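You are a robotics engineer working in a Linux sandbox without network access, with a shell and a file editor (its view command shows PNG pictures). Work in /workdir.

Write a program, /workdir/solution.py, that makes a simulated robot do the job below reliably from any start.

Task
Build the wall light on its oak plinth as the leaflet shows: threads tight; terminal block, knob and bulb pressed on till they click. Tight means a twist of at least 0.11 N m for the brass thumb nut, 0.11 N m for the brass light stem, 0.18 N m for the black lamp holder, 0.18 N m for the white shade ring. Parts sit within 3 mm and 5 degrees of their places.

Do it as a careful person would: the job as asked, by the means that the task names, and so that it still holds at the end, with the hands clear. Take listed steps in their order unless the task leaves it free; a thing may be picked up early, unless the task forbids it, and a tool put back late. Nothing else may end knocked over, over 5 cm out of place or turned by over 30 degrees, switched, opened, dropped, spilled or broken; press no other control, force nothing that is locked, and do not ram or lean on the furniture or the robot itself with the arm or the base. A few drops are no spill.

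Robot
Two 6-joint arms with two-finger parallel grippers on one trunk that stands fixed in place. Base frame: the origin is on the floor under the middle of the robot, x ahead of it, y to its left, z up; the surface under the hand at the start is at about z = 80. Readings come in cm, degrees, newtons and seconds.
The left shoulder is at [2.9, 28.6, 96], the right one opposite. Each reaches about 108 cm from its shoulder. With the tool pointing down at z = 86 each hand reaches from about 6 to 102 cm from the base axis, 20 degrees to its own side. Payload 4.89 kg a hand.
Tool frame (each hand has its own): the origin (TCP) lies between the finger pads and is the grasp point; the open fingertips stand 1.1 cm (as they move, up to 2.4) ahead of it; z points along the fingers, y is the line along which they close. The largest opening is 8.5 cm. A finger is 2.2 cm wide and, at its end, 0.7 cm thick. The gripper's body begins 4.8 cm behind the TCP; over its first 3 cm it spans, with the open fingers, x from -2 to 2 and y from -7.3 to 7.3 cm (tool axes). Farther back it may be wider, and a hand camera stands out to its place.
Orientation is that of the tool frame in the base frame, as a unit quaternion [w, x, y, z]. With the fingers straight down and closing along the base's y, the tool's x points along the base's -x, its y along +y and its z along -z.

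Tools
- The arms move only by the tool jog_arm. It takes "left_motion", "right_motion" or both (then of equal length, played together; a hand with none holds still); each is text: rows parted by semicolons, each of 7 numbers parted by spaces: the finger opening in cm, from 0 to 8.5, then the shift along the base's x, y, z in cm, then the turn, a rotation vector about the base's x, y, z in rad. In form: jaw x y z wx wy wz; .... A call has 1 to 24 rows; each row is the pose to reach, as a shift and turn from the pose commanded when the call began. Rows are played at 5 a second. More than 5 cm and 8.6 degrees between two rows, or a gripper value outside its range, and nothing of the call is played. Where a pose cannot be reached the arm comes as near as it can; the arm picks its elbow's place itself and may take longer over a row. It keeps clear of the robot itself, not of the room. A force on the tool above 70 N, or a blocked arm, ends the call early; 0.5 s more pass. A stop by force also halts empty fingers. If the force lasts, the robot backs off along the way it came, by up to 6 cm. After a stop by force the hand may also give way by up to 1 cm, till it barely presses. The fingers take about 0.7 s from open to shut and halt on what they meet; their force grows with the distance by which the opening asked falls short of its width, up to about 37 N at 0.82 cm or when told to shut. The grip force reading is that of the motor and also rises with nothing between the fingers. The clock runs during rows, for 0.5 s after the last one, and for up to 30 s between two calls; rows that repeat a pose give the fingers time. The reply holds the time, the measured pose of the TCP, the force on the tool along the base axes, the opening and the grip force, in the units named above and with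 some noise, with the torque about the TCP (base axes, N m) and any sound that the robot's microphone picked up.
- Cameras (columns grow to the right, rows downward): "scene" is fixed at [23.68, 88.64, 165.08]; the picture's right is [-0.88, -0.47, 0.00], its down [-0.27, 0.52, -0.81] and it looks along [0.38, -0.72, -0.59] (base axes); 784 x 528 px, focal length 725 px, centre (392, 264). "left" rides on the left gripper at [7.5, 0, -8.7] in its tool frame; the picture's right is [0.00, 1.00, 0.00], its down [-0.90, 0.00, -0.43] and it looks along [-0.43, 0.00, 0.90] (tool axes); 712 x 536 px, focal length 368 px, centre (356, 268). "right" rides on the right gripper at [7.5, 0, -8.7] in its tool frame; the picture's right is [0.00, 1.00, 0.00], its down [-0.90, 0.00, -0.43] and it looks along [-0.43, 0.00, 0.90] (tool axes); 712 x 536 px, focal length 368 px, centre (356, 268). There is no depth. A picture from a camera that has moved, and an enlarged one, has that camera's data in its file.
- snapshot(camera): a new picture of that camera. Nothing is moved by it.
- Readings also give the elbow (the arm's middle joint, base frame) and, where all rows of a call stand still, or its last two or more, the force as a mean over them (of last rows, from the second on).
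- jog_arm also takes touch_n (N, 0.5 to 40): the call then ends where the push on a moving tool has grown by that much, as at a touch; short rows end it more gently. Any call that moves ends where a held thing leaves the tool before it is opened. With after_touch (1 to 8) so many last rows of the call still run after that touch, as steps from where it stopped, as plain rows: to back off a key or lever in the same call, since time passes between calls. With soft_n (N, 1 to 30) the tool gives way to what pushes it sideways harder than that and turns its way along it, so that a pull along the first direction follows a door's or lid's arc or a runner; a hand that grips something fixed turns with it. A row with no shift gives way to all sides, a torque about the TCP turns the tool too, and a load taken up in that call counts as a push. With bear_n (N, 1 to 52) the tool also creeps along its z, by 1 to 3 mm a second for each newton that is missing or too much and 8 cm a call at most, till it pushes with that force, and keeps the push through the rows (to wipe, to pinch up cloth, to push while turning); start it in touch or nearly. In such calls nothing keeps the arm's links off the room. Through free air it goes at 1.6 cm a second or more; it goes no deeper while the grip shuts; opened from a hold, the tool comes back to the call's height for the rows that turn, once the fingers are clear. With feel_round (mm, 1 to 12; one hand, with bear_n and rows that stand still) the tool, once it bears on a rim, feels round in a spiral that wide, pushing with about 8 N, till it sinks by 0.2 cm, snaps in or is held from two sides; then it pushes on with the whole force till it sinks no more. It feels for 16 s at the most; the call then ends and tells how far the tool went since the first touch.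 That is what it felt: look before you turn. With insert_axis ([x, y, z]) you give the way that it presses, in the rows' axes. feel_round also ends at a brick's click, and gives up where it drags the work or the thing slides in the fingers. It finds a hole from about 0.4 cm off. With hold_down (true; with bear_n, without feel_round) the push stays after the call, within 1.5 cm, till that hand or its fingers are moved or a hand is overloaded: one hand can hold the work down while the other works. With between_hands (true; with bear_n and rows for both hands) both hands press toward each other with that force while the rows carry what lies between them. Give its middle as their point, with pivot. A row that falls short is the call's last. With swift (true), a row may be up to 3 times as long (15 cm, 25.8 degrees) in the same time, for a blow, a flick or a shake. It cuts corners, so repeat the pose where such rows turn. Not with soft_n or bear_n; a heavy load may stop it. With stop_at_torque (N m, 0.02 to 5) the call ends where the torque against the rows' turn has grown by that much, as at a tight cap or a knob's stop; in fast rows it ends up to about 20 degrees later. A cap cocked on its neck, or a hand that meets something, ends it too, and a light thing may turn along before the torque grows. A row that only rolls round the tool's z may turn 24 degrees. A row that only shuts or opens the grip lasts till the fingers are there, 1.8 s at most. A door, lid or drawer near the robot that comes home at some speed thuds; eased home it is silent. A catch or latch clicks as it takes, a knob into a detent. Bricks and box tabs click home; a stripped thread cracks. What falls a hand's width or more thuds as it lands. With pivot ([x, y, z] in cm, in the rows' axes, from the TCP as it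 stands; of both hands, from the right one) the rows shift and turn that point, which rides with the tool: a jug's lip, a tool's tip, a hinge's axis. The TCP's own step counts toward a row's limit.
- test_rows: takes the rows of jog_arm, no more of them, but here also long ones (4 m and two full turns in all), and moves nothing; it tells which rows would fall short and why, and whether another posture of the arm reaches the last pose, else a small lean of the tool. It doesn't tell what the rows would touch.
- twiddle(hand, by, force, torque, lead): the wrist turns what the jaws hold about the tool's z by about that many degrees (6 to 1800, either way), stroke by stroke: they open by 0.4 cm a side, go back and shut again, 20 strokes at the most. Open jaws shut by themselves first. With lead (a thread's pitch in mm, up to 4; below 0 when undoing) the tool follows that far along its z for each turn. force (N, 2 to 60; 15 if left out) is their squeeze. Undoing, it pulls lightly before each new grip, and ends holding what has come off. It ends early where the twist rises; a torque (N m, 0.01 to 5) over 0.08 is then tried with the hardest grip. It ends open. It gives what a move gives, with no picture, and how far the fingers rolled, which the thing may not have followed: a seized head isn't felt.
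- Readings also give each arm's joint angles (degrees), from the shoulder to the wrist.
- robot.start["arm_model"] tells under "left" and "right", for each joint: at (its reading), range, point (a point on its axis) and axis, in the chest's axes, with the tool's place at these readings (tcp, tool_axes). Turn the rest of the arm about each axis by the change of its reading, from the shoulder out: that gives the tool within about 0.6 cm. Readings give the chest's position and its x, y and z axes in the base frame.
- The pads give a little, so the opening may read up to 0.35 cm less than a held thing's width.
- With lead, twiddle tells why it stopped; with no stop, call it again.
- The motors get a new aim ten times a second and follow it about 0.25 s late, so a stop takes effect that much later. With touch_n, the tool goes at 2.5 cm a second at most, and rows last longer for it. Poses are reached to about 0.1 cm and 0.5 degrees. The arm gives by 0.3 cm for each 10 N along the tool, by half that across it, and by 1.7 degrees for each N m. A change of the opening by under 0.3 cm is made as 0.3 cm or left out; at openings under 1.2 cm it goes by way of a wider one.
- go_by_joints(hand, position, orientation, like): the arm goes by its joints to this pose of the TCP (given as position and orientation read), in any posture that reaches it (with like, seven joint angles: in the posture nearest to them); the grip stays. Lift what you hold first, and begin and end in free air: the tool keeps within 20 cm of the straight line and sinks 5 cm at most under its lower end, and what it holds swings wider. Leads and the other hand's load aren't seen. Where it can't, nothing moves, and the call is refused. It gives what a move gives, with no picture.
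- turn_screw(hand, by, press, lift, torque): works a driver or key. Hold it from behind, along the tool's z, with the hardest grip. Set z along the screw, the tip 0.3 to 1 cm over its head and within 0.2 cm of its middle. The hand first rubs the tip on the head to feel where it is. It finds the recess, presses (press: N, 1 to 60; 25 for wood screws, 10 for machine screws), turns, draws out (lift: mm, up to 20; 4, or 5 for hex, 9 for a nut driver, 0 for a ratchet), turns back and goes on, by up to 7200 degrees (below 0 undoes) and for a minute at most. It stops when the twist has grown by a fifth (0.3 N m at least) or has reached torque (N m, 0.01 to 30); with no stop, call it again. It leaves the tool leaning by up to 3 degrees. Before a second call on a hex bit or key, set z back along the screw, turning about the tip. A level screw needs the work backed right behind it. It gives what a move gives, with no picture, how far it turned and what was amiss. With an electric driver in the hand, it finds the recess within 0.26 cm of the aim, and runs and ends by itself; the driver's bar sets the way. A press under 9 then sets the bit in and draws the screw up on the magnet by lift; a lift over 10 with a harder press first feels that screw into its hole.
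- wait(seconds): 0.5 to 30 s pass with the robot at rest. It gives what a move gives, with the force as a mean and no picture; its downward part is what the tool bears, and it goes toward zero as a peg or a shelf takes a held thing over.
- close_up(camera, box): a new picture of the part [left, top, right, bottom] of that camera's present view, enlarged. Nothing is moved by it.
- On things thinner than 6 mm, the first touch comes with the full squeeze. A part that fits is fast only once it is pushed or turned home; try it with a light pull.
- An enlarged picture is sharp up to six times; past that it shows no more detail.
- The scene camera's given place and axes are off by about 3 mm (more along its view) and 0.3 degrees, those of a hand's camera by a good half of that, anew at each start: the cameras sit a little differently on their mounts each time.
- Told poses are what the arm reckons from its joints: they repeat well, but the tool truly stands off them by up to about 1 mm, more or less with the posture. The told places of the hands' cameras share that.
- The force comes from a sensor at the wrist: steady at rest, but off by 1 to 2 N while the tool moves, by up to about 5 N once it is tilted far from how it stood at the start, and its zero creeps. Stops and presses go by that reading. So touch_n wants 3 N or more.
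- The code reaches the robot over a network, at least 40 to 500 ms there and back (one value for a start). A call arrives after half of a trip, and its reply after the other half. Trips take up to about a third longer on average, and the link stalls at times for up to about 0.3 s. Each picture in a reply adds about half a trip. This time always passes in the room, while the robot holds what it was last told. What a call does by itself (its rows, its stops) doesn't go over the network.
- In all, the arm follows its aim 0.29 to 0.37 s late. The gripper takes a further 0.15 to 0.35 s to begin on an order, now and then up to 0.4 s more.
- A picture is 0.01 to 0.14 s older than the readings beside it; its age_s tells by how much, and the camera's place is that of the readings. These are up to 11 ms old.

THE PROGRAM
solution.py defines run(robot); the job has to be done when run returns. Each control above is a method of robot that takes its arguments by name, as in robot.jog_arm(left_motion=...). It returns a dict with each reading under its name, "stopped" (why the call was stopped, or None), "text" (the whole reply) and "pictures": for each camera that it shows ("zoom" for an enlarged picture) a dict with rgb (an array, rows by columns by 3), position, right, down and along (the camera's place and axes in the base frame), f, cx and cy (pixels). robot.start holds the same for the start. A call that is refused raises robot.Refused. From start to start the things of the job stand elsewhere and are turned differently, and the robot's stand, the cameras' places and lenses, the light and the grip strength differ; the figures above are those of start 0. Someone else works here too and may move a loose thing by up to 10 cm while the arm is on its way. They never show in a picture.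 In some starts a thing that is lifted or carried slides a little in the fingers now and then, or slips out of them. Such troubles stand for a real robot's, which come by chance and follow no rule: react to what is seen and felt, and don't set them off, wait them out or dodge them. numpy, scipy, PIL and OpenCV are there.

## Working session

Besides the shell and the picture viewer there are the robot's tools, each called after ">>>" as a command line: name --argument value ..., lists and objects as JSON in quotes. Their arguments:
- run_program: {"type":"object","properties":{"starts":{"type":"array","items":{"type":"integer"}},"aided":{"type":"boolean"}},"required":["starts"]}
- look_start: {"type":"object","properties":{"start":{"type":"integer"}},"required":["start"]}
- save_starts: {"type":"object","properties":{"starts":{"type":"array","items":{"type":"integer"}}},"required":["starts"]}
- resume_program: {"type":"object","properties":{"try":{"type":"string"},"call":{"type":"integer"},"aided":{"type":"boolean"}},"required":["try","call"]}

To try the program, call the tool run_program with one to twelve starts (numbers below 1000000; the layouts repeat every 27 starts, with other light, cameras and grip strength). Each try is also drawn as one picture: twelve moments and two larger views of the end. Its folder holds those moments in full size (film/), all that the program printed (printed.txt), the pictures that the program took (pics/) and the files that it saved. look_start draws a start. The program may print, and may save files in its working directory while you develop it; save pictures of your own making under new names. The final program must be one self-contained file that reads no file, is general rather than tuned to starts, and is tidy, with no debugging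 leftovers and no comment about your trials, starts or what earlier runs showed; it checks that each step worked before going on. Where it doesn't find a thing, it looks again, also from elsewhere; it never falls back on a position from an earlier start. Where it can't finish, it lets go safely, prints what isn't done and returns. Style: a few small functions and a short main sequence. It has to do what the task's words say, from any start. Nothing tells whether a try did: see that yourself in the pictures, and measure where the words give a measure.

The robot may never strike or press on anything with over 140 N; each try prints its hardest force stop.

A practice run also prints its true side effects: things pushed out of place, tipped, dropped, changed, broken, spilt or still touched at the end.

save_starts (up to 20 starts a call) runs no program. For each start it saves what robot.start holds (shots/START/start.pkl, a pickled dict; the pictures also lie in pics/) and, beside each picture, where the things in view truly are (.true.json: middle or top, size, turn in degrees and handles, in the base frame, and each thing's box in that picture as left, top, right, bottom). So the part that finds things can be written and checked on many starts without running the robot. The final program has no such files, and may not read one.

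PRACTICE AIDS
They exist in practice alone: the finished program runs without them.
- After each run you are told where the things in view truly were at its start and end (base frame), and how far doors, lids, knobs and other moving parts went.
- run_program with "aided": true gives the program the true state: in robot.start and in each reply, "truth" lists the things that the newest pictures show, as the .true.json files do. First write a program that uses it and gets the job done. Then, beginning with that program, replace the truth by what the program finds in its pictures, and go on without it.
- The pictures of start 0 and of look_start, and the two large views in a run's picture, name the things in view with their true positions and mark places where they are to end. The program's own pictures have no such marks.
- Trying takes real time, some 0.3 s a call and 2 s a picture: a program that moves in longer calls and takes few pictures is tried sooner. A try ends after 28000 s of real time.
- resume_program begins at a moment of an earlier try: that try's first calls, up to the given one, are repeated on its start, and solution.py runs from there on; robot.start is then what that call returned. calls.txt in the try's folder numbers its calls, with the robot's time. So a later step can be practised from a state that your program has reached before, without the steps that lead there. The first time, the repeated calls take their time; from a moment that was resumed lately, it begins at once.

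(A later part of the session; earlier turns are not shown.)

```bash
cd /workdir; ls; ls dev; wc -l dev/p*.py; cat dev/p6_*.py
```

```text
dev
lay.py
pics
runs
shots
solution.py
start0
__pycache__
base.py
build.py
dbg.py
ed.py
ex.py
fix1.pkl
ld.py
lg.py
meas.py
mont.py
mount1.pkl
old
p1_geometry.py
p2_shapes.py
p3_vision.py
p4_hand.py
p5_find.py
p6_bench.py
p7_handle.py
p8_fit.py
plinths.json
rec.py
sv.py
t1.py
t_bias.py
t_bias2.py
t_bulb.py
t_cal.py
t_cand.py
t_cloud.py
t_clut.py
t_col.py
t_dist.py
t_ex.py
t_fing.py
t_fing2.py
t_fing3.py
t_fix.py
t_geo.py
t_geo2.py
t_geo3.py
t_geo4.py
t_id.py
t_id2.py
t_model.py
t_ortho.py
t_plan.py
t_plan2.py
t_rose.py
t_scene.py
t_scene2.py
t_settle.py
tail.py
tune.py
tune2.py
tw.py
x_fold.py
x_look.py
   71 dev/p1_geometry.py
  184 dev/p2_shapes.py
  186 dev/p3_vision.py
  192 dev/p4_hand.py
   80 dev/p5_find.py
  213 dev/p6_bench.py
  171 dev/p7_handle.py
  205 dev/p8_fit.py
 1302 total
from p5_find import *
# ---------------------------------------------------------------- the bench, and moving over it

HIT = 1000


class Bench:
    """What is known of the work: the lamp's frame, the parts built and loose, and points on everything else.

    It also keeps the places where a part was sought in vain, and the tool poses in which a grip was tried.
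    """

    def __init__(self, robot):
        self.hands = [Hand(robot, "left"), Hand(robot, "right")]
        self.lamp, self.built, self.loose, self.clutter = None, [], {}, np.zeros((0, 3))
        self.misses, self.grips = [], []

    def set_lamp(self, frame):
        self.lamp = shifted(frame, (TABLE + PLINTH_TOP - frame[2, 3]) * Z)

    def place(self, label):
        return self.lamp @ pose(PLACES[label])

    def miss(self, label, why):
        """Notes that the part could not be had where it seemed to be."""
        self.misses.append((kind(label), carry(self.loose[label], SHAPES[kind(label)].middle)))
        return Mishap(why)

    def on_place(self, label, frame):
        """Whether a part at this pose has gone on its place, if not yet all the way."""
        part, (x, y, height) = PARTS[kind(label)], (inv(self.place(label)) @ frame)[:3, 3]
        return np.hypot(x, y) < 0.8 and -1 < height < part.rest + 0.4 * (part.entry - part.rest)

    def caught(self, label, frame):
        """Whether a thread or a catch may hold a part at this pose, so that it must not be lifted."""
        return (PARTS[kind(label)].pitch or PARTS[kind(label)].clicks) and self.on_place(label, frame)

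    def things(self, *but):
        fixed = [] if self.lamp is None else ["board", "stands", "plinth", "bracket", "shaft", *self.built]
        frames = {label: self.place(label) for label in fixed} | self.loose
        return [(SHAPES[kind(label)], frame) for label, frame in frames.items() if label not in but]

    def obstacles(self, *but):
        return cKDTree(np.vstack([self.clutter] + [carry(frame, shape.skin) for shape, frame in self.things(*but)]), balanced_tree=False)


def room(obstacles, middles, radii):
    """The free space around each ball."""
    return np.minimum(obstacles.query(middles, eps=0.1, distance_upper_bound=9)[0], middles[:, 2] - TABLE) - radii


def crowding(obstacles, hand, tool, gap, loaded=False, fingers=1.5):
    """How hemmed in the hand is at a pose: 0 in the open, over HIT where it would hit something."""
    middles, radii = hand.balls(tool, gap)
    if loaded:
        skin = SHAPES[kind(hand.held)].skin
        skin = carry(tool @ inv(hand.grasp.hold), skin[::len(skin) // 100])
        middles, radii = np.vstack([middles, skin]), np.r_[radii, np.full(len(skin), 0.2)]
    free = room(obstacles, middles, radii)
    tight = np.maximum(1 - free / np.where(radii < 1, fingers, 2.5), 0)
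    return 3 * tight.max() ** 2 + (tight ** 2).sum() / 10 + HIT * (free.min() < 0.02)


def travel(bench, hand, goal, jaw=None):
    """Takes the hand to the goal by a way that is clear and no higher than it has to be."""
    obstacles, gap = bench.obstacles(), max(hand.gap, jaw or 0)

    def cost(*points):
        way = [tool for a, b in zip(points, points[1:]) for tool in hand.line(a, b, 2)]
        return sum(0.2 + crowding(obstacles, hand, tool, gap, hand.held) + max(0, TABLE + 9 - tool[2, 3]) / 20 for tool in way[:-1])

    def way_up(tool, height):
        starts = [tool], [tool, shifted(tool, -12 * X)], [tool, hand.leaned(tool @ pose(-12 * Z))]
        ways = [[*start, hand.leaned(shifted(start[-1], max(height - start[-1][2, 3], 0) * Z))] for start in starts]
        return ways[0] if cost(*ways[0]) < 20 else min(ways, key=lambda way: cost(*way))

    ways = [[hand.aim, goal]]
    for rise in 0, 2, 5, 9, 14, 20, 28:
        height = max(hand.aim[2, 3], goal[2, 3]) + rise
        out, back = way_up(hand.aim, height), way_up(goal, height)[::-1]
        ways += [out + back] + [out + [pose((55, 20 * hand.sign, height)) @ DOWN] + back] * (rise in (9, 20))
    for best, way in sorted(((cost(*way), way) for way in ways), key=lambda option: option[0]):
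        poses = [tool for a, b in zip(way, way[1:]) if not np.allclose(a, b) for tool in hand.line(a, b) + [b]] + [goal]
        if hand.can_play(poses, jaw or hand.jaw):
            if hand.play(poses, jaw, **(dict(touch_n=5) if best > HIT else {})):
                return
            raise Mishap("the arm was stopped on its way")
    raise Mishap("the arm has no way there")


def take_turn(bench, hand):
    """Sends the other hand to its rest."""
    for other in bench.hands:
        if other is not hand and apart(other.pose, other.rest)[0] > 3:
            travel(bench, other, other.rest, OPEN)


# ---------------------------------------------------------------- looking

STATIONS = (62, 34, 0, -28), (54, 22, 140, 25), (78, 12, 140, 25), (78, 42, 140, 25)  # the camera's x and y, the tool's yaw and tilt


def note_part(bench, label, views, least):
    """Notes the likeliest place of a loose part in wide views; tells whether one was at least that likely."""
    name, best = kind(label), least
    others = [carry(frame, shape.skin)[:, :2] for shape, frame in bench.things(label, "board", "stands" * (name == "bulb"))]
    taken, found = cKDTree(np.vstack(others)), None
    for place, clarity in spots(views, name):
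        clarity *= 0.4 ** sum(missed == name and np.linalg.norm((at - place)[:2]) < 2.5 for missed, at in bench.misses)
        clarity /= 1 + (np.linalg.norm(place - bench.lamp[:3, 3]) / 50) ** 8
        if 0.6 * clarity > best and taken.query(place[:2])[0] > 0.4 and place[0] < bench.lamp[0, 3] + 15:
            match = rough_match(views, name, place)
            if clarity * match.score > best and carry(match.pose, SHAPES[name].skin)[:, 2].min() < TABLE + 2:
                best, found = clarity * match.score, match.pose
    if found is not None:
        bench.loose[label] = found
    return found is not None


def note_lamp(bench, views):
    match = max((rough_match(views, "plinth", place) for place, _ in spots(views, "plinth")[:3]), key=merit, default=None)
    if match is None or match.score < 0.2:
        raise Mishap("the plinth is not in sight")
    bench.set_lamp(match.pose)


def note_scene(bench, views):
    """Notes the lamp, the loose parts and the clutter from pairs of wide views."""
    if bench.lamp is None:
        note_lamp(bench, views)
    bench.loose = {}
    for name, label in itertools.product(PATCHES, STEPS):
        if kind(label) == name and label not in bench.built:
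            note_part(bench, label, views, 0.01 if label == STEPS[len(bench.built)] else 0.05)
    known = np.vstack([carry(frame, shape.skin) for shape, frame in bench.things("board")])
    points = np.vstack([raised_points(*pair, known) for pair in zip(views[::2], views[1::2])])
    off_board = (abs(carry(inv(bench.lamp), points) - SHAPES["board"].middle)[:, :2] > [32, 15]).any(1)
    unseen = np.mgrid[18:19, -70:70:2, -3:32:2].reshape(3, -1).T + bench.lamp[:3, 3]
    bench.clutter = np.vstack([solid_points(points[off_board]), unseen])


def survey(bench):
    """Photographs the whole bench from above with both hands, from other places after a miss."""
    views, other = [], len(bench.misses) % 3
    for hand in bench.hands:
        take_turn(bench, hand)
        for (x, y, yaw, tilt), side in itertools.product(STATIONS, (-3, 3)):
            camera = pose((x - 2 * other, (y + 4 * other) * hand.sign, TABLE + 48)) @ turn(Z, yaw * hand.sign) @ turn(Y, tilt) @ DOWN
            travel(bench, hand, camera @ pose((-7.5, side, 8.7)), OPEN)
            views.append(hand.snapshot())
    note_scene(bench, views)


def nearest_hand(bench, point):
    return max(bench.hands, key=lambda hand: hand.slack(pose(point) @ DOWN))


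def viewpoints(bench, hand, label, middle, radius):
    """Two tool poses, a sideways step apart, from which a ball of this radius is well seen."""
    obstacles, screens, options = bench.obstacles(label), bench.things(label, "board", "bracket", "shaft"), []
    marks = middle + 0.6 * radius * np.array([X, -X, Y, -Y, 0 * Z])
    turn_round = 130 * sum(missed == kind(label) for missed, _ in bench.misses)
    for yaw, tilt, extra in itertools.product(range(0, 360, 30), (0, 20, 45), (0, 5)):
        distance = radius + 3.5 + extra
        tool = pose(middle) @ turn(Z, yaw) @ turn(Y, tilt) @ DOWN @ pose((0.4 * distance - 4, 0, -distance))
        pair = [hand.leaned(tool @ pose((0, side, 0))) for side in (-2.7, 2.7)]
        if hand.reaches(*pair):
            wish = 1 - np.cos(np.radians(yaw - turn_round))
            options.append((hand.effort(tool) / 2 + wish + tilt / 20 + extra / 4, pair))
    best, choice = 100, None
    for cost, pair in sorted(options, key=lambda option: option[0]):
        if cost < best:
            cost += sum(crowding(obstacles, hand, tool, OPEN) + 8 * (1 - hand.view(hand.whole, tool).behind(screens).shows(marks).mean()) for tool in pair)
            best, choice = min((best, choice), (cost, pair), key=lambda option: option[0])
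    if choice is None:
        raise Mishap("there is no room to look at it")
    return choice


def examine(bench, hand, label):
    """Measures a loose part's pose from close by."""
    name, shape = kind(label), SHAPES[kind(label)]
    middle, views = carry(bench.loose[label], shape.middle), []
    radius = np.linalg.norm(shape.skin - shape.middle, axis=1).max()
    take_turn(bench, hand)
    for tool in viewpoints(bench, hand, label, middle, radius):
        travel(bench, hand, tool, OPEN)
        outline = middle + (radius + 1.3) * np.array([X, -X, Y, -Y]) @ (hand.pose @ hand.mount)[:3, :3].T
        views.append(hand.close_up(outline).behind(bench.things(label, "board")))
    tilts = dict(rose=[0, 12], shade=[0, 12], block=[0, 17, 34, 90, 180], bulb=[0, 55, 67, 80]).get(name, range(0, 181, 15))
    match = identify(views, name, middle, 1.5 if name == "stem" else 1.1, tilts, greed=1 if name == "bulb" else 0.4)
    if match.score < (0.5 if name == "nut" else 0.4):
        raise bench.miss(label, "it is not where it was seen")
    bench.loose[label] = settle(views, name, match)


def find_again(bench, label):
    """Looks for a part at its place if it was left there, else around where it was last, and failing that all over the bench."""
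    if label in bench.loose:
        if bench.on_place(label, bench.loose[label]):
            with contextlib.suppress(Mishap):
                return examine(bench, nearest_hand(bench, bench.loose[label][:3, 3]), label)
        middle = np.r_[bench.loose[label][:2, 3], TABLE + 2]
        hand, views = nearest_hand(bench, middle), []
        take_turn(bench, hand)
        for tool in viewpoints(bench, hand, label, middle, 20):
            travel(bench, hand, tool, OPEN)
            views.append(hand.snapshot().behind(bench.things(label, "board")))
        if note_part(bench, label, views, 0.06):
            return
    survey(bench)
    if label not in bench.loose:
        raise Mishap("it is not in sight")
```

```bash
cd /workdir; cat dev/p8_*.py
```

```text
from p7_handle import *
# ---------------------------------------------------------------- fitting parts to the lamp


def height_over(bench, hand):
    return hand.part()[2, 3] - bench.place(hand.held)[2, 3]


def aim_at_place(bench, hand):
    """Looks at the part's place and at the part in the fingers; returns the tool pose that joins them."""
    label, obstacles = hand.held, bench.obstacles()
    base = PARTS[kind(label)].base
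    shape, screens = SHAPES[base], bench.things(base, "board", "plinth")

    def seated(spin):
        return bench.place(label) @ spin @ hand.grasp.hold

    def hidden(tool):
        view = hand.view(hand.whole, tool).behind(screens + [(SHAPES[kind(label)], tool @ inv(hand.grasp.hold))])
        points = view.edges(shape, bench.place(base))[0]
        return 1 - view.shows(points[points[:, 2] > points[:, 2].max() - 4]).mean()

    spin = min(seat_turns(bench, hand, label, hand.grasp), default=None,
               key=lambda spin: hand.effort(seated(spin)) + crowding(obstacles, hand, seated(spin), hand.gap + 1) - min(hand.slack(seated(spin)), 3) / 3)
    if spin is None:
        raise Mishap("its place is out of reach as it is held")
    hover = shifted(seated(spin), hover_height(label) * Z)
    asides = [hand.leaned(shifted(hover @ pose((-x, y, 0)), 2 * Z)) for x in (4.5, 8) for y in (0, -5, 5, -10, 10)]
    travel(bench, hand, min(asides, key=lambda tool: 10 * hidden(tool) + apart(tool, hover)[0] / 4 + crowding(obstacles, hand, tool, hand.gap, True)))
    first = hand.close_up(carry(bench.place(base), corners(shape, 0.5))).behind(screens + [(SHAPES[kind(label)], hand.part())])
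    travel(bench, hand, hover)
    second = look_at_held(hand)
    check_hold(hand, second)
    views = [first, second.behind(screens + [(SHAPES[kind(label)], hand.part())])]
    match = fit(views, shape, bench.place(base), freedom((0.3, 0.3, 0.07), (0, 0, 1 * (base in KEYED))), 0.6, 0.08)
    if match.score < 0.25:
        raise Mishap("its place is not where it was")
    bench.set_lamp(match.pose @ inv(pose(PLACES[base])))
    return seated(spin)


def bear_down(hand, force, **options):
    """Pushes down with a force; tells whether the tool sank."""
    before = hand.pose[2, 3]
    hand.play([hand.aim] * 5, bear_n=force, insert_axis=[0, 0, -1], **options)
    return hand.pose[2, 3] < before - 0.06


def lower(bench, hand, goal):
    """Lets the part down by touch, and feels round for its place if it comes to rest too high."""
    part, hover = PARTS[kind(hand.held)], hover_height(hand.held)
    hand.aim = hand.pose
    hand.move(shifted(goal, hover * Z))
    heights = np.r_[np.arange(hover, part.entry + 0.3, -0.5), np.arange(part.entry + 0.2, part.rest - 0.5, -0.2)]
    hand.play([shifted(goal, height * Z) for height in heights], touch_n=3)
    for _ in range(4):
        if not bear_down(hand, 4) or height_over(bench, hand) < part.rest + 0.1:
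            break
    if not bench.on_place(hand.held, hand.part()):
        bear_down(hand, 8, feel_round=3)


def press(hand):
    """Pushes the part home; tells whether it clicked."""
    for force in (20, 24, 28, 32):
        if hand.clicked != hand.held:
            bear_down(hand, force)
    return hand.clicked == hand.held


def seat(bench, hand):
    """Puts the held part on its place, and clicks it home if it is of that kind."""
    for _ in range(3):
        if not bench.on_place(hand.held, hand.part()):
            lower(bench, hand, aim_at_place(bench, hand))
        if bench.on_place(hand.held, hand.part()) and (not PARTS[kind(hand.held)].clicks or press(hand)):
            return
        hand.move(shifted(hand.aim, (hover_height(hand.held) - height_over(bench, hand)) * Z), step=1)
    raise Mishap("it does not go on its place")


def wind(hand, degrees, pitch, **options):
    """Turns the tool clockwise about the part's axis, sinking by the pitch for each turn."""
    square = angle(hand.aim[:3, 2], -Z) < 2
    steps = np.ones(int(abs(degrees) / (23 if square else 8)) + 3)
    steps[[0, -1]], steps[[1, -2]] = 0.35, 0.7
    axis, about = hand.aim[:3, 2] if square else -Z, hand.part()[:3, 3]
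    return hand.play([shifted(turned(hand.aim, about, axis, a), -pitch * a / 360 * Z) for a in np.cumsum(steps) / steps.sum() * degrees], **options)


def stroke_range(hand, frame, grasp):
    """The first tool pose of the longest clockwise stroke about a part's axis, and the stroke's length."""
    zero = hand.roll(frame @ grasp.hold)
    tools = [frame @ turn(Z, zero - roll) @ grasp.hold for roll in range(-ROLL, ROLL + 1, 5)]
    stroke = max((list(run) for free, run in itertools.groupby(tools, lambda tool: hand.slack(tool) > 0.3) if free), key=len)
    return stroke[0], 5 * (len(stroke) - 1)


def regrip(bench, hand):
    """Opens, goes back round the part and shuts again; returns the stroke now open and the twist read while free."""
    label, name = hand.held, kind(hand.held)
    grasp = next(grasps(name, hand.grasp.incline))
    start, stroke = stroke_range(hand, shifted(bench.place(label), PARTS[name].pitch * Z), grasp)
    hand.held = None
    hand.grip(grasp.width + 0.8)
    wind(hand, hand.roll(start) - hand.roll(hand.aim), 0)
    hand.move(start)
    hand.held, hand.grasp, idle = label, grasp, hand.twist
    hand.grip(0)
    return stroke, idle


def tighten(bench, hand):
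    """Creeps on while reading the twist; tells whether it rose well past what is asked."""
    need, twists = PARTS[kind(hand.held)].torque, []
    stroke, idle = regrip(bench, hand)
    for _ in range(min(stroke // 5, 24)):
        wind(hand, 5, 0)
        twists.append(hand.twist - idle)
        if twists[-1] > 1.75 * need or sum(twist > 1.15 * need for twist in twists) > 6:
            return True
        if len(twists) > 8 and max(twists[-3:]) < 0.05:
            break
    return False


def screw(bench, hand):
    """Runs the part down its thread, stroke by stroke, and tightens it."""
    part, done = PARTS[kind(hand.held)], 0
    start, stroke = stroke_range(hand, bench.place(hand.held), hand.grasp)
    stroke -= hand.roll(hand.aim) - hand.roll(start)
    while done < 360 * (part.rest / part.pitch + 4):
        if stroke > 10 and not wind(hand, stroke, part.pitch, stop_at_torque=0.75 * part.torque) and tighten(bench, hand):
            return
        done += max(stroke, 10)
        stroke = regrip(bench, hand)[0]
    raise Mishap("it does not come tight")


def verify(bench, hand, label):
    """Checks by sight that the part sits at its place, with a second look from elsewhere if in doubt."""
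    shape, place = SHAPES[kind(label)], bench.place(label)

    def sits(frame):
        return apart(frame, place)[0] < 0.45 and abs(frame[2, 3] - place[2, 3]) < 0.3 and angle(frame[:3, 2], Z) < 5

    view = hand.close_up(carry(place, corners(shape, 0.6))).behind(bench.things(label, "board", "plinth", "bracket", "shaft", "holder", "stem"))
    match = fit([view], shape, place, freedom((0.07, 0.07, 0.3), (2, 2, 2 * (label in KEYED))), 0.5)
    if match.score < 0.25 or not sits(match.pose):
        examine(bench, hand, label)
        if not sits(bench.loose[label]):
            raise Mishap("it does not sit right")


# ---------------------------------------------------------------- the job


def install(bench, label):
    hand = fetch(bench, label)
    seat(bench, hand)
    if PARTS[kind(label)].pitch:
        screw(bench, hand)
    let_go(bench, hand)
    verify(bench, hand, label)
    del bench.loose[label]
    bench.built.append(label)
    bench.grips = []


def free_hands(bench):
    """Leaves both hands empty after a mishap."""
    for hand in bench.hands:
        if hand.held and not hand.empty() and not bench.on_place(hand.held, hand.part()):
            try:
                set_down(bench, hand)
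            except Mishap:
                if hand.held and not hand.empty():
                    hand.move(shifted(hand.aim, (TABLE - hand.aim[2, 3]) * Z), step=0.5, settle=0, touch_n=3)
        if hand.held:
            let_go(bench, hand)


def complete(bench, label):
    """Does one step, starting it afresh after each mishap; tells whether it is done."""
    for attempt in range(12):
        try:
            if attempt or label not in bench.loose:
                free_hands(bench)
                find_again(bench, label)
            install(bench, label)
            return True
        except Mishap as mishap:
            print(f"{label}: {mishap}")
    return False


def run(robot):
    bench = Bench(robot)
    for hand in bench.hands:
        hand.calibrate()
    done = all(complete(bench, label) for label in STEPS)
    with contextlib.suppress(Mishap):
        free_hands(bench)
        take_turn(bench, None)
    print("The wall light is built." if done else "Not done: " + ", ".join(label for label in STEPS if label not in bench.built))
```

```bash
cd /workdir; cat dev/p1_*.py dev/p2_*.py dev/p3_*.py
```

```text
"""Builds the wall light on its oak plinth.

Lengths are in cm and angles in degrees. A pose is a 4 x 4 matrix; a part's own frame has
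its origin in the middle of its foot and z along its axis.
"""
import contextlib
import functools
import itertools
from collections import namedtuple

import cv2
import numpy as np
from scipy import ndimage
from scipy.linalg import block_diag
from scipy.spatial import cKDTree
from scipy.spatial.transform import Rotation

TABLE = 80.0


class Mishap(Exception):
    """Something went wrong that a new attempt may mend."""


# ---------------------------------------------------------------- poses

X, Y, Z = np.eye(3)


def unit(v):
    return v / np.maximum(np.linalg.norm(v, axis=-1, keepdims=True), 1e-9)


def pose(place=(0, 0, 0), axes=np.eye(3)):
    out = np.eye(4)
    out[:3, :3], out[:3, 3] = axes, place
    return out


def turn(axis, degrees):
    return pose(axes=Rotation.from_rotvec(np.multiply(axis, np.radians(degrees))).as_matrix())


def inv(frame):
    return np.linalg.inv(frame)


def carry(frame, points):
    return np.asarray(points, float) @ frame[:3, :3].T + frame[:3, 3]


def shifted(frame, by):
    return pose(by) @ frame


def turned(frame, about, axis, degrees):
    return pose(about) @ turn(axis, degrees) @ shifted(frame, -about)


def angle(a, b):
    return np.degrees(np.arccos(np.clip(unit(a) @ unit(b), -1, 1)))


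def heading(v):
    return np.degrees(np.arctan2(v[1], v[0]))


def apart(a, b):
    """The distance and the angle between two poses."""
    miss = inv(a) @ b
    return np.linalg.norm(miss[:3, 3]), np.degrees(np.arccos(np.clip(np.trace(miss) / 2 - 1, -1, 1)))
from p1_geometry import *
# ---------------------------------------------------------------- shapes


def line_points(a, b):
    """Points along an edge, and the piece of it that each stands for."""
    count = int(np.clip(np.linalg.norm(b - a) / 0.12, 2, 30))
    return a + (np.arange(count)[:, None] + 0.5) / count * (b - a), np.tile((b - a) / count, (count, 1))


def circle_points(centre, radius, normal=Z):
    count = int(np.clip(2 * np.pi * radius / 0.12, 16, 90))
    t = np.linspace(0, 2 * np.pi, count, endpoint=False)[:, None]
    u = unit(np.cross(normal, X if abs(normal[0]) < 0.9 else Y))
    v = np.cross(normal, u)
    return centre + radius * (np.cos(t) * u + np.sin(t) * v), (np.cos(t) * v - np.sin(t) * u) * 2 * np.pi * radius / count


class Turned:
    """A solid of revolution; its (radius, height) outline runs from the foot's middle to the top's."""

    def __init__(self, outline, at=(0, 0, 0)):
        self.outline, self.at = np.array(outline, float), np.array(at, float)
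        radius, height = self.outline.max(0)
        self.low, self.high = self.at - [radius, radius, 0], self.at + [radius, radius, height]
        self.section = np.zeros((int(radius * 50) + 3, int(height * 50) + 3), np.uint8)
        cv2.fillPoly(self.section, [np.round(self.outline[:, ::-1] * 50 + [1, 0]).astype(np.int32)], 1)
        self.section = cv2.erode(self.section, np.ones((3, 3), np.uint8))
        self.rims = [circle_points(self.at + z * Z, r) for r, z in self.outline if r > 0]
        self.skin = np.vstack([circle_points(self.at + z * Z, r)[0][::2] for a, b in zip(self.outline, self.outline[1:])
                               for r, z in np.linspace(a, b, 2 + int(np.linalg.norm(b - a) / 0.4))])

    def holds(self, points):
        p = points - self.at
        r = np.minimum(np.hypot(p[..., 0], p[..., 1]) * 50 + 0.5, self.section.shape[0] - 1)
        z = np.clip(p[..., 2] * 50 + 1.5, 0, self.section.shape[1] - 1)
        return self.section[r.astype(int), z.astype(int)] > 0

    def edges(self, eye):
        found, eye = list(self.rims), eye - self.at
        for (r0, z0), (r1, z1) in zip(self.outline, self.outline[1:]):
            if z1 - z0 > 0.15:
                cos = (r0 + (r1 - r0) / (z1 - z0) * (eye[2] - z0)) / max(np.hypot(*eye[:2]), 1e-6)
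                for side in (-1, 1) if abs(cos) < 1 else ():
                    t = np.arctan2(eye[1], eye[0]) + side * np.arccos(cos)
                    out = np.array([np.cos(t), np.sin(t), 0])
                    found.append(line_points(self.at + r0 * out + z0 * Z, self.at + r1 * out + z1 * Z))
        return found


class Ball(Turned):
    def __init__(self, radius, centre):
        t = np.linspace(0, np.pi, 19)
        super().__init__(radius * np.column_stack([np.sin(t), 1 - np.cos(t)]), centre - radius * Z)
        self.radius, self.centre = radius, centre

    def edges(self, eye):
        sine, normal = self.radius / np.linalg.norm(eye - self.centre), unit(eye - self.centre)
        return [circle_points(self.centre + self.radius * sine * normal, self.radius * np.sqrt(1 - sine ** 2), normal)]


class Box:
    def __init__(self, size, at):
        self.low, self.high = np.subtract(at, np.multiply(size, [0.5, 0.5, 0])), np.add(at, np.multiply(size, [0.5, 0.5, 1]))
        self.lines = [line_points(a, b) for a, b in itertools.combinations(corners(self), 2) if np.count_nonzero(a - b) == 1]

    @property
    def skin(self):
        grid = np.stack(np.meshgrid(*[np.linspace(a, b, 2 + int((b - a) / 0.4)) for a, b in zip(self.low, self.high)]), -1)
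        return grid[~self.holds(grid)]

    def holds(self, points):
        return ((points > self.low + 0.02) & (points < self.high - 0.02)).all(-1)

    def edges(self, eye):
        return self.lines


class Marks:
    """Straight edges that hide nothing."""

    def __init__(self, ends):
        ends = np.array(ends, float)
        self.low, self.high, self.lines = ends.min((0, 1)), ends.max((0, 1)), [line_points(a, b) for a, b in ends]

    def holds(self, points):
        return np.zeros(points.shape[:-1], bool)

    def edges(self, eye):
        return self.lines


class Shape:
    """A rigid group of solids; its middle is that of its ball if it has one."""

    def __init__(self, *solids):
        self.solids = solids
        self.low, self.high = np.min([s.low for s in solids], 0), np.max([s.high for s in solids], 0)
        self.middle = getattr(solids[-1], "centre", (self.low + self.high) / 2)
        self.size = np.linalg.norm(self.high - self.low) / 2

    def skin(self):
        return np.vstack([solid.skin for solid in self.solids])

    def hides(self, points, eye):
        """Which of the points this shape screens from the eye."""
        hidden, rays = np.zeros(len(points), bool), unit(eye - points) + 1e-9
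        for solid in self.solids:
            a, b = (solid.low - points) / rays, (solid.high - points) / rays
            near, far = np.maximum(np.minimum(a, b).max(1), 0.03), np.maximum(a, b).min(1)
            test = np.flatnonzero((far > near) & ~hidden)
            steps = near[test, None] + (far - near)[test, None] * np.linspace(0.01, 0.99, 48)
            hidden[test] = solid.holds(points[test, None] + steps[..., None] * rays[test, None]).any(1)
        return hidden

    def edges(self, eye):
        """Points on the edges and outlines that the eye sees, and the pieces that they stand for."""
        points, pieces = map(np.vstack, zip(*[e for solid in self.solids for e in solid.edges(eye)]))
        seen = ~self.hides(points, eye)
        return points[seen], pieces[seen]


def corners(shape, margin=0.0):
    return np.array(list(itertools.product(*zip(shape.low - margin, shape.high + margin))))


# ---------------------------------------------------------------- the kit

STUD, DIMMER, BOARD_TOP, PLINTH_TOP = 3.6, -8.73, 0.9, 3.1
SIGNS = list(itertools.product((-1, 1), repeat=2))
STUDS = [Turned([(0, 0), (0.25, 0), (0.25, 3.68), (0.15, 3.78), (0, 3.78)], (x, 0, 0)) for x in (-STUD, STUD)]
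SHAPES = dict(
    block=Shape(Box((2.94, 1.8, 1.22), (0, 0, 0)), *[Box((0.66, 1.4, 0.18), (x, 0, 1.3)) for x in (-0.9, 0, 0.9)]),
    rose=Shape(Turned([(0, 0), (5.5, 0), (5.5, 2.28), (5.2, 2.6), (1.2, 2.6), (1.2, 3.97), (0.48, 3.97), (0.48, 4.75), (0.4, 5), (0, 5)]),
               *[Turned([(0, 0), (0.32, 0), (0, 0.01)], (x, 0, 2.6)) for x in (-STUD, STUD)]),
    nut=Shape(Turned([(0, 1.2), (0.27, 1.2), (0.27, 0), (0.8, 0), (0.8, 1.4), (0.5, 1.7), (0, 1.7)])),
    knob=Shape(Turned([(0, 1.2), (0.32, 1.2), (0.32, 0), (1.4, 0), (1.4, 1.5), (1.2, 1.7), (0, 1.7)])),
    stem=Shape(Turned([(0, 1.1), (0.53, 1.1), (0.53, 0.1), (0.63, 0), (0.89, 0), (0.89, 5.43), (0.8, 5.51), (0.43, 5.51),
                       (0.43, 6.67), (0, 6.67)])),
    cup=Shape(Turned([(0.55, 0), (2.2, 0.2), (2.2, 1.3), (2.09, 1.3), (2.09, 0.3), (0.55, 0.18)])),
    holder=Shape(Turned([(0, 1.1), (0.53, 1.1), (0.53, 0), (1.4, 0), (1.4, 2.2), (2, 2.2), (2, 2.5), (1.4, 2.5), (1.4, 4.2),
                         (1.25, 4.5), (0.91, 4.5), (0.8, 4.37), (0.8, 3.3), (0, 3.3)])),
    shade=Shape(Turned([(1.47, 0), (7.02, 1.38), (7.2, 3), (7.06, 3), (6.9, 1.47), (1.47, 0.08)])),
    ring=Shape(Turned([(1.45, 0), (2.1, 0), (2.1, 1.1), (2, 1.2), (1.45, 1.2)])),
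    bulb=Shape(Turned([(0, 0), (0.64, 0), (0.76, 0.12), (0.76, 1.4), (1.1, 1.4), (1.1, 2.2), (0, 2.2)]), Ball(2.25, 4.15 * Z)),
    bracket=Shape(Box((8.8, 2.6, 0.15), (0, 0, 0)), *STUDS, *[Box((0.16, 1.8, 0.6), (x, 0, 0.15)) for x in (-1.66, 1.66)],
                  *[Box((1.0, 0.16, 0.45), (0, y, 0.15)) for y in (-1.06, 1.06)]),
    shaft=Shape(Turned([(0, 0), (0.88, 0), (0.88, 0.3), (0.3, 0.3), (0.3, 1.4), (0.2, 1.5), (0, 1.5)])),
    plinth=Shape(Box((18, 13, 2.2), (-2.5, 0, -2.2)), Box((8.8, 2.6, 0.15), (0, 0, 0)),
                 *[Box((1, 4, 0.9), (9.6 * a - 2.5, 5.6 * b, -2.2)) for a, b in SIGNS],
                 *[Box((3, 1, 0.9), (7.6 * a - 2.5, 7.1 * b, -2.2)) for a, b in SIGNS]),
    board=Shape(Box((62, 28, 0.9), (-2.5, 0, -3.1))),
    stands=Shape(Box((3, 3, 1.1), (-22.7, 9.45, -2.2)), Box((1, 1, 1.1), (24.55, 3.5, -2.2))),
)

# The lamp's frame lies on the plinth's top under the stem, with x pointing away from the dimmer.
PLACES = dict(board=(0, 0, 0), stands=(0, 0, 0), plinth=(0, 0, 0), bracket=(0, 0, 0), shaft=(DIMMER, 0, 0), block=(0, 0, 0.15),
              rose=(0, 0, 0), nut1=(STUD, 0, 2.6), nut2=(-STUD, 0, 2.6), knob=(DIMMER, 0, 0.35), stem=(0, 0, 4.0), cup=(0, 0, 9.5),
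              holder=(0, 0, 9.7), shade=(0, 0, 12.2), ring=(0, 0, 12.35), bulb=(0, 0, 12.95))
STEPS = "block", "rose", "nut1", "nut2", "knob", "stem", "cup", "holder", "shade", "ring", "bulb"

# width: between the fingers; tips: the fingertips' height over the foot in a grip from above;
# sides: their possible heights in a grip from the side, and depth: how far they then reach past the axis;
# base: what the part goes on; entry, rest: the foot's height over its place where it meets the base, and where it stops unforced.
Part = namedtuple("Part", "width tips sides depth base entry rest clicks pitch torque", defaults=(False, 0, 0))
PARTS = dict(
    block=Part(1.8, 0.6, (1.15, 0.3), 0.4, "bracket", 0.6, 0.15, clicks=True),
    rose=Part(2.4, 2.8, (), 0, "bracket", 1.5, 0),
    nut=Part(1.6, 0.6, (1.25, 0.4), 0.2, "rose", 1.2, 0.45, pitch=0.08, torque=0.11),
    knob=Part(2.8, 0.5, (1.25, 0.4), 0.5, "shaft", 1.15, 0.15, clicks=True),
    stem=Part(1.8, 2.8, (4.3, 3.1, 1.8), 0.3, "rose", 1.0, 0.35, pitch=0.1, torque=0.11),
    cup=Part(4.4, 0.35, (1.1, 0.3), 0.5, "stem", 1.2, 0),
    holder=Part(2.8, 2.8, (3.8, 0.9), 0.4, "stem", 1.0, 0.4, pitch=0.1, torque=0.18),
    shade=Part(0.45, 1.7, (), 0, "holder", 2.0, 0),
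    ring=Part(4.2, 0.35, (1.1, 0.1), 0.5, "holder", 1.85, 0.6, pitch=0.2, torque=0.18),
    bulb=Part(4.5, 3.0, (4.15,), 1.1, "holder", 1.25, 0.15, clicks=True),
)
KEYED = "block", "rose", "bracket", "plinth"
RIM_FLARE = 6.5


def kind(label):
    return label.rstrip("12")
from p2_shapes import *
# ---------------------------------------------------------------- fitting shapes to pictures

Match = namedtuple("Match", "pose score length")


class View:
    """A picture, its camera's pose, and the shapes (with their poses) that may stand in the way."""

    def __init__(self, rgb, camera, f, centre, screens=()):
        self.rgb, self.camera, self.f, self.centre, self.screens = rgb, camera, f, np.asarray(centre), list(screens)
        self.eye, self.blurred = camera[:3, 3], {}

    def behind(self, screens):
        """The same view with more things in the way."""
        view = View(self.rgb, self.camera, self.f, self.centre, self.screens + screens)
        view.blurred = self.blurred
        return view

    def project(self, points):
        local = (points - self.eye) @ self.camera[:3, :3]
        depth = np.maximum(local[..., 2], 1e-3)
        return self.centre + self.f * local[..., :2] / depth[..., None], depth

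    def shows(self, points):
        pixels, depth = self.project(points)
        seen = (depth > 1) & (pixels > 2).all(-1) & (pixels < np.subtract(self.rgb.shape[1::-1], 3)).all(-1)
        for shape, frame in self.screens:
            seen[seen] = ~shape.hides(carry(inv(frame), points[seen]), carry(inv(frame), self.eye))
        return seen

    def edges(self, shape, frame):
        points, pieces = shape.edges(carry(inv(frame), self.eye))
        return carry(frame, points), pieces @ frame[:3, :3].T

    def sample(self, pixels, blur):
        """Brightness, redness and yellowness, on a log scale, at the pixels."""
        level = max(0, int(round(2 * np.log2(max(blur, 0.1) / 0.8))))
        if level not in self.blurred:
            r, g, b = np.log(cv2.GaussianBlur(self.rgb.astype(np.float32), (0, 0), 0.8 * 2 ** (level / 2)) + 20).transpose(2, 0, 1)
            self.blurred[level] = np.dstack([(r + g + b) / 3, r - g, (r + g) / 2 - b])
        return cv2.remap(self.blurred[level], pixels.astype(np.float32), None, cv2.INTER_LINEAR, borderMode=cv2.BORDER_REPLICATE)


def edge_offsets(view, shape, frame, reach):
    """For each seen edge point: how it moves with the pose, the picture's edges nearby, their strengths, and its length."""
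    points, pieces = view.edges(shape, frame)
    seen = view.shows(points)
    if seen.sum() < 8:
        return np.zeros((0, 6)), np.zeros((0, 4)), np.zeros((0, 4)), np.zeros((0, 1))
    points, pieces = points[seen], pieces[seen]
    pixels, depth = view.project(points)
    across = np.cross(pieces, unit(points - view.eye))
    length, across = np.linalg.norm(across, axis=1, keepdims=True), unit(across)
    way = unit((view.project(points + 0.1 * pieces)[0] - pixels)[:, ::-1] * [1, -1])
    scale = ((view.project(points + 0.01 * across)[0] - pixels) * way).sum(1) / 0.01
    step = max(reach / 12, 0.7 * np.median(depth) / view.f)
    offsets = np.arange(-14, 15) * step
    strip = view.sample(pixels[:, None] + (way * scale[:, None])[:, None] * offsets[:, None], 0.7 * step * np.median(abs(scale)))
    slope = np.linalg.norm(strip[:, 2:] - strip[:, :-2], axis=2)
    left, mid, right = slope[:, :-2], slope[:, 1:-1], slope[:, 2:]
    peaks = np.where((mid >= left) & (mid > right), mid, 0)
    places = offsets[2:-2] + step * np.clip(0.5 * (left - right) / np.minimum(left - 2 * mid + right, -1e-6), -0.5, 0.5)
    best = np.argsort(-peaks, axis=1)[:, :4]
    peaks, places = np.take_along_axis(peaks, best, 1), np.take_along_axis(places, best, 1)
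    growth = np.hstack([across, np.cross(points - carry(frame, shape.middle), across)])
    return growth, places, peaks ** 2 / (peaks ** 2 + 0.06 ** 2) * (0.6 + 0.4 * peaks / (peaks[:, :1] + 1e-6)), length


def fit(views, shape, guess, play, reach=0.5, finest=0.1, wobble=0.02):
    """The shape's pose near the guess, the share of its edges that the views confirm, and the length of those edges.

    The rows of play are the independent ways (shift in cm, turn in rad) by which the guess may be off;
    wobble is how far each camera may stand from its told place.
    """
    count, rng = len(play), np.random.default_rng(0)
    frame, drift = guess, np.zeros(count + 3 * len(views))
    for stage, reach in enumerate(np.geomspace(reach, finest, 1 + int(np.ceil(np.log(reach / finest) / np.log(2.2))))):
        found = [edge_offsets(v, shape, shifted(frame, wobble * d), reach) for v, d in zip(views, drift[count:].reshape(-1, 3))]
        growth, places, strength, length = map(np.vstack, zip(*found))
        if len(growth) < 20:
            return Match(guess, 0.0, 0.0)
        growth = np.hstack([growth @ play.T, wobble * block_diag(*[f[0][:, :3] for f in found])])
        steps = rng.normal(size=(24 if stage == 0 else 8, len(drift))) * np.minimum(1, 0.4 * reach / (abs(growth).max(0) + 1e-9))
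        steps[0], steps[:, count:] = 0, 0
        for width in np.geomspace(reach / 3.5, reach / 6, 6):
            miss = places - (steps @ growth.T)[..., None]
            match = strength * length / length.sum() * np.exp(-0.5 * (miss / width) ** 2)
            weight, pull = match.max(2), (match * miss).sum(2) / (match.sum(2) + 1e-12)
            stiffness = width ** 2 / 60
            normal = (growth.T * weight[:, None]) @ growth + stiffness * np.eye(len(drift))
            steps += np.linalg.solve(normal, ((weight * pull) @ growth - stiffness * (drift + steps))[..., None])[..., 0]
        best = np.argmax(weight.sum(1) - ((drift + steps) ** 2).sum(1) / 120)
        drift += steps[best]
        move, middle = steps[best, :count] @ play, carry(frame, shape.middle)
        frame = shifted(turned(frame, middle, move[3:], np.degrees(1)), move[:3])
    return Match(frame, weight[best].sum(), length.sum())


def freedom(shift, degrees, axes=np.eye(3), lever=np.zeros(3)):
    """The play for fit: shifts along, and turns about, the three axes; the lever leads from the pivot to the shape's middle."""
    shifts, turns = axes.T * np.reshape(shift, (-1, 1)), axes.T * np.radians(np.reshape(degrees, (-1, 1)))
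    rows = np.block([[shifts, np.zeros((3, 3))], [np.cross(turns, lever), turns]])
    return rows[rows.any(1)]


def edge_field(view, middle, step, half):
    """Edge strength in eight directions on a square of cells, step cm wide, and a function that tells a point's cell."""
    centre, depth = view.project(middle)
    cell = step * view.f / depth
    down, right = np.gradient(view.sample(centre + cell * np.mgrid[-half:half + 1, -half:half + 1].T, 0.6 * cell), axis=(0, 1))
    slopes = np.array([np.linalg.norm(np.cos(t) * down - np.sin(t) * right, axis=2) for t in np.arange(8) * np.pi / 8], np.float32)
    crisp = np.maximum(slopes - np.roll(slopes, 4, 0), 0) ** 2
    return crisp / (crisp + 0.035 ** 2), lambda points: (view.project(points)[0] - centre) / cell


def search(views, shape, attitudes, middle, span):
    """The shape in each attitude at its best place around the middle."""
    step = max(shape.size / 22, 0.07)
    shifts = np.mgrid[-span:span:step, -span:span:step, -span:span:2 * step].reshape(3, -1).T
    roam, rim, fields, found = int(2 * span / step), int(1.7 * shape.size / step), [], []
    for view in views:
        field, cells = edge_field(view, middle, step, roam + rim)
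        windows = np.lib.stride_tricks.sliding_window_view(field, (2 * roam + 1,) * 2, (1, 2))
        fields.append((view, windows, cells, np.clip(cells(middle + shifts) + roam, 0, 2 * roam).round().astype(int).T))
    for attitude in attitudes:
        frame, total, length = pose(middle) @ attitude @ pose(-shape.middle), 0, 1
        for view, windows, cells, (column, row) in fields:
            points, pieces = (a[::2] for a in view.edges(shape, frame))
            way = cells(points + pieces) - cells(points)
            x, y = np.clip(cells(points) + rim, 0, 2 * rim).round().astype(int).T
            lengths, directions = np.linalg.norm(way, axis=1), np.round(np.arctan2(way[:, 1], way[:, 0]) * 8 / np.pi).astype(int) % 8
            total = total + np.tensordot(lengths.astype(np.float32), windows[directions, y, x], 1)[row, column]
            length += lengths.sum()
        total = total * (carry(frame, shape.skin)[:, 2].min() + shifts[:, 2] > TABLE - 0.5)
        found.append(Match(shifted(frame, shifts[total.argmax()]), total.max() / length, length))
    return found


def merit(match, greed=0.4):
    """Ranks rival poses: well confirmed edges count, and by greed so does explaining more of them."""
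    return (match.score - 0.15) * match.length ** greed


def attitudes(name, tilts):
    """Ways in which a thing may be turned as it rests."""
    spins = dict(plinth=range(0, 360, 8), block=range(0, 180, 15)).get(name, [0])
    return [turn(Z, way) @ turn(Y, tilt) @ turn(Z, spin) for tilt in tilts for spin in (spins if tilt != 90 else {0, 90} & {*spins})
            for way in np.linspace(0, 360, max(1, round(24 * np.sin(np.radians(tilt)))), endpoint=False)]


def identify(views, name, middle, span, tilts, rivals=5, finest=0.1, wobble=0.02, greed=0.4):
    """The best pose of a thing that lies within span of the middle, tilted about as much as one of the tilts."""
    shape, tried, rank = SHAPES[name], [], functools.partial(merit, greed=greed)
    axes = [0, 2] if name in KEYED else [2]
    for frame, _, _ in sorted(search(views, shape, attitudes(name, tilts), middle, span), key=rank, reverse=True):
        if len(tried) < rivals and all(max(angle(frame[:3, k], other[:3, k]) for k in axes) > 22 for other in tried):
            tried.append(frame)
    swing = 8 * (len(tilts) > 1)
    return max((fit(views, shape, frame, freedom(0.4, (swing, swing, 8 * (name in KEYED)), frame[:3, :3]),
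                    max(shape.size / 7, 2.5 * finest), finest, wobble) for frame in tried), key=rank)


def line_up_holes(views, frame):
    """The rose's pose, turned so that its two holes lie on small dark spots."""
    frames = [frame @ turn(Z, spin) for spin in range(180)]
    holes, darkness = np.array([carry(option, [PLACES["nut1"], PLACES["nut2"]]) for option in frames]), 0
    for view in views:
        pixels, depth = view.project(holes)
        size = 0.32 * view.f / depth.mean()
        darkness += (view.sample(pixels, 1.5 * size) - view.sample(pixels, 0.4 * size))[..., 0] * view.shows(holes)
    return frames[np.tanh(darkness).sum(1).argmax()]


def settle(views, name, match):
    """Refines the pose of a part that stands upright on the table or the board; others just get their spin tidied."""
    shape, frame = SHAPES[name], line_up_holes(views, match.pose) if name == "rose" else match.pose
    level = pose(carry(frame, shape.middle)) @ turn(Z, heading(frame[:3, 0])) @ pose(-shape.middle)
    cap_hidden = name == "bulb" and level[2, 3] > TABLE - 0.4
    if angle(frame[:3, 2], Z) < 5 or cap_hidden:
        drop = min((floor - level[2, 3] for floor in (TABLE, TABLE + BOARD_TOP)), key=abs)
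        rests = abs(drop) < 0.3
        upright = fit(views, shape, shifted(level, rests * drop * Z), freedom((0.2, 0.2, 0.02 if rests else 0.2), (0, 0, 3 * (name in KEYED))), 0.25)
        if upright.score > 0.8 * match.score or cap_hidden:
            return upright.pose
    return frame if name in KEYED else frame @ turn(Z, heading(frame[2]))
```

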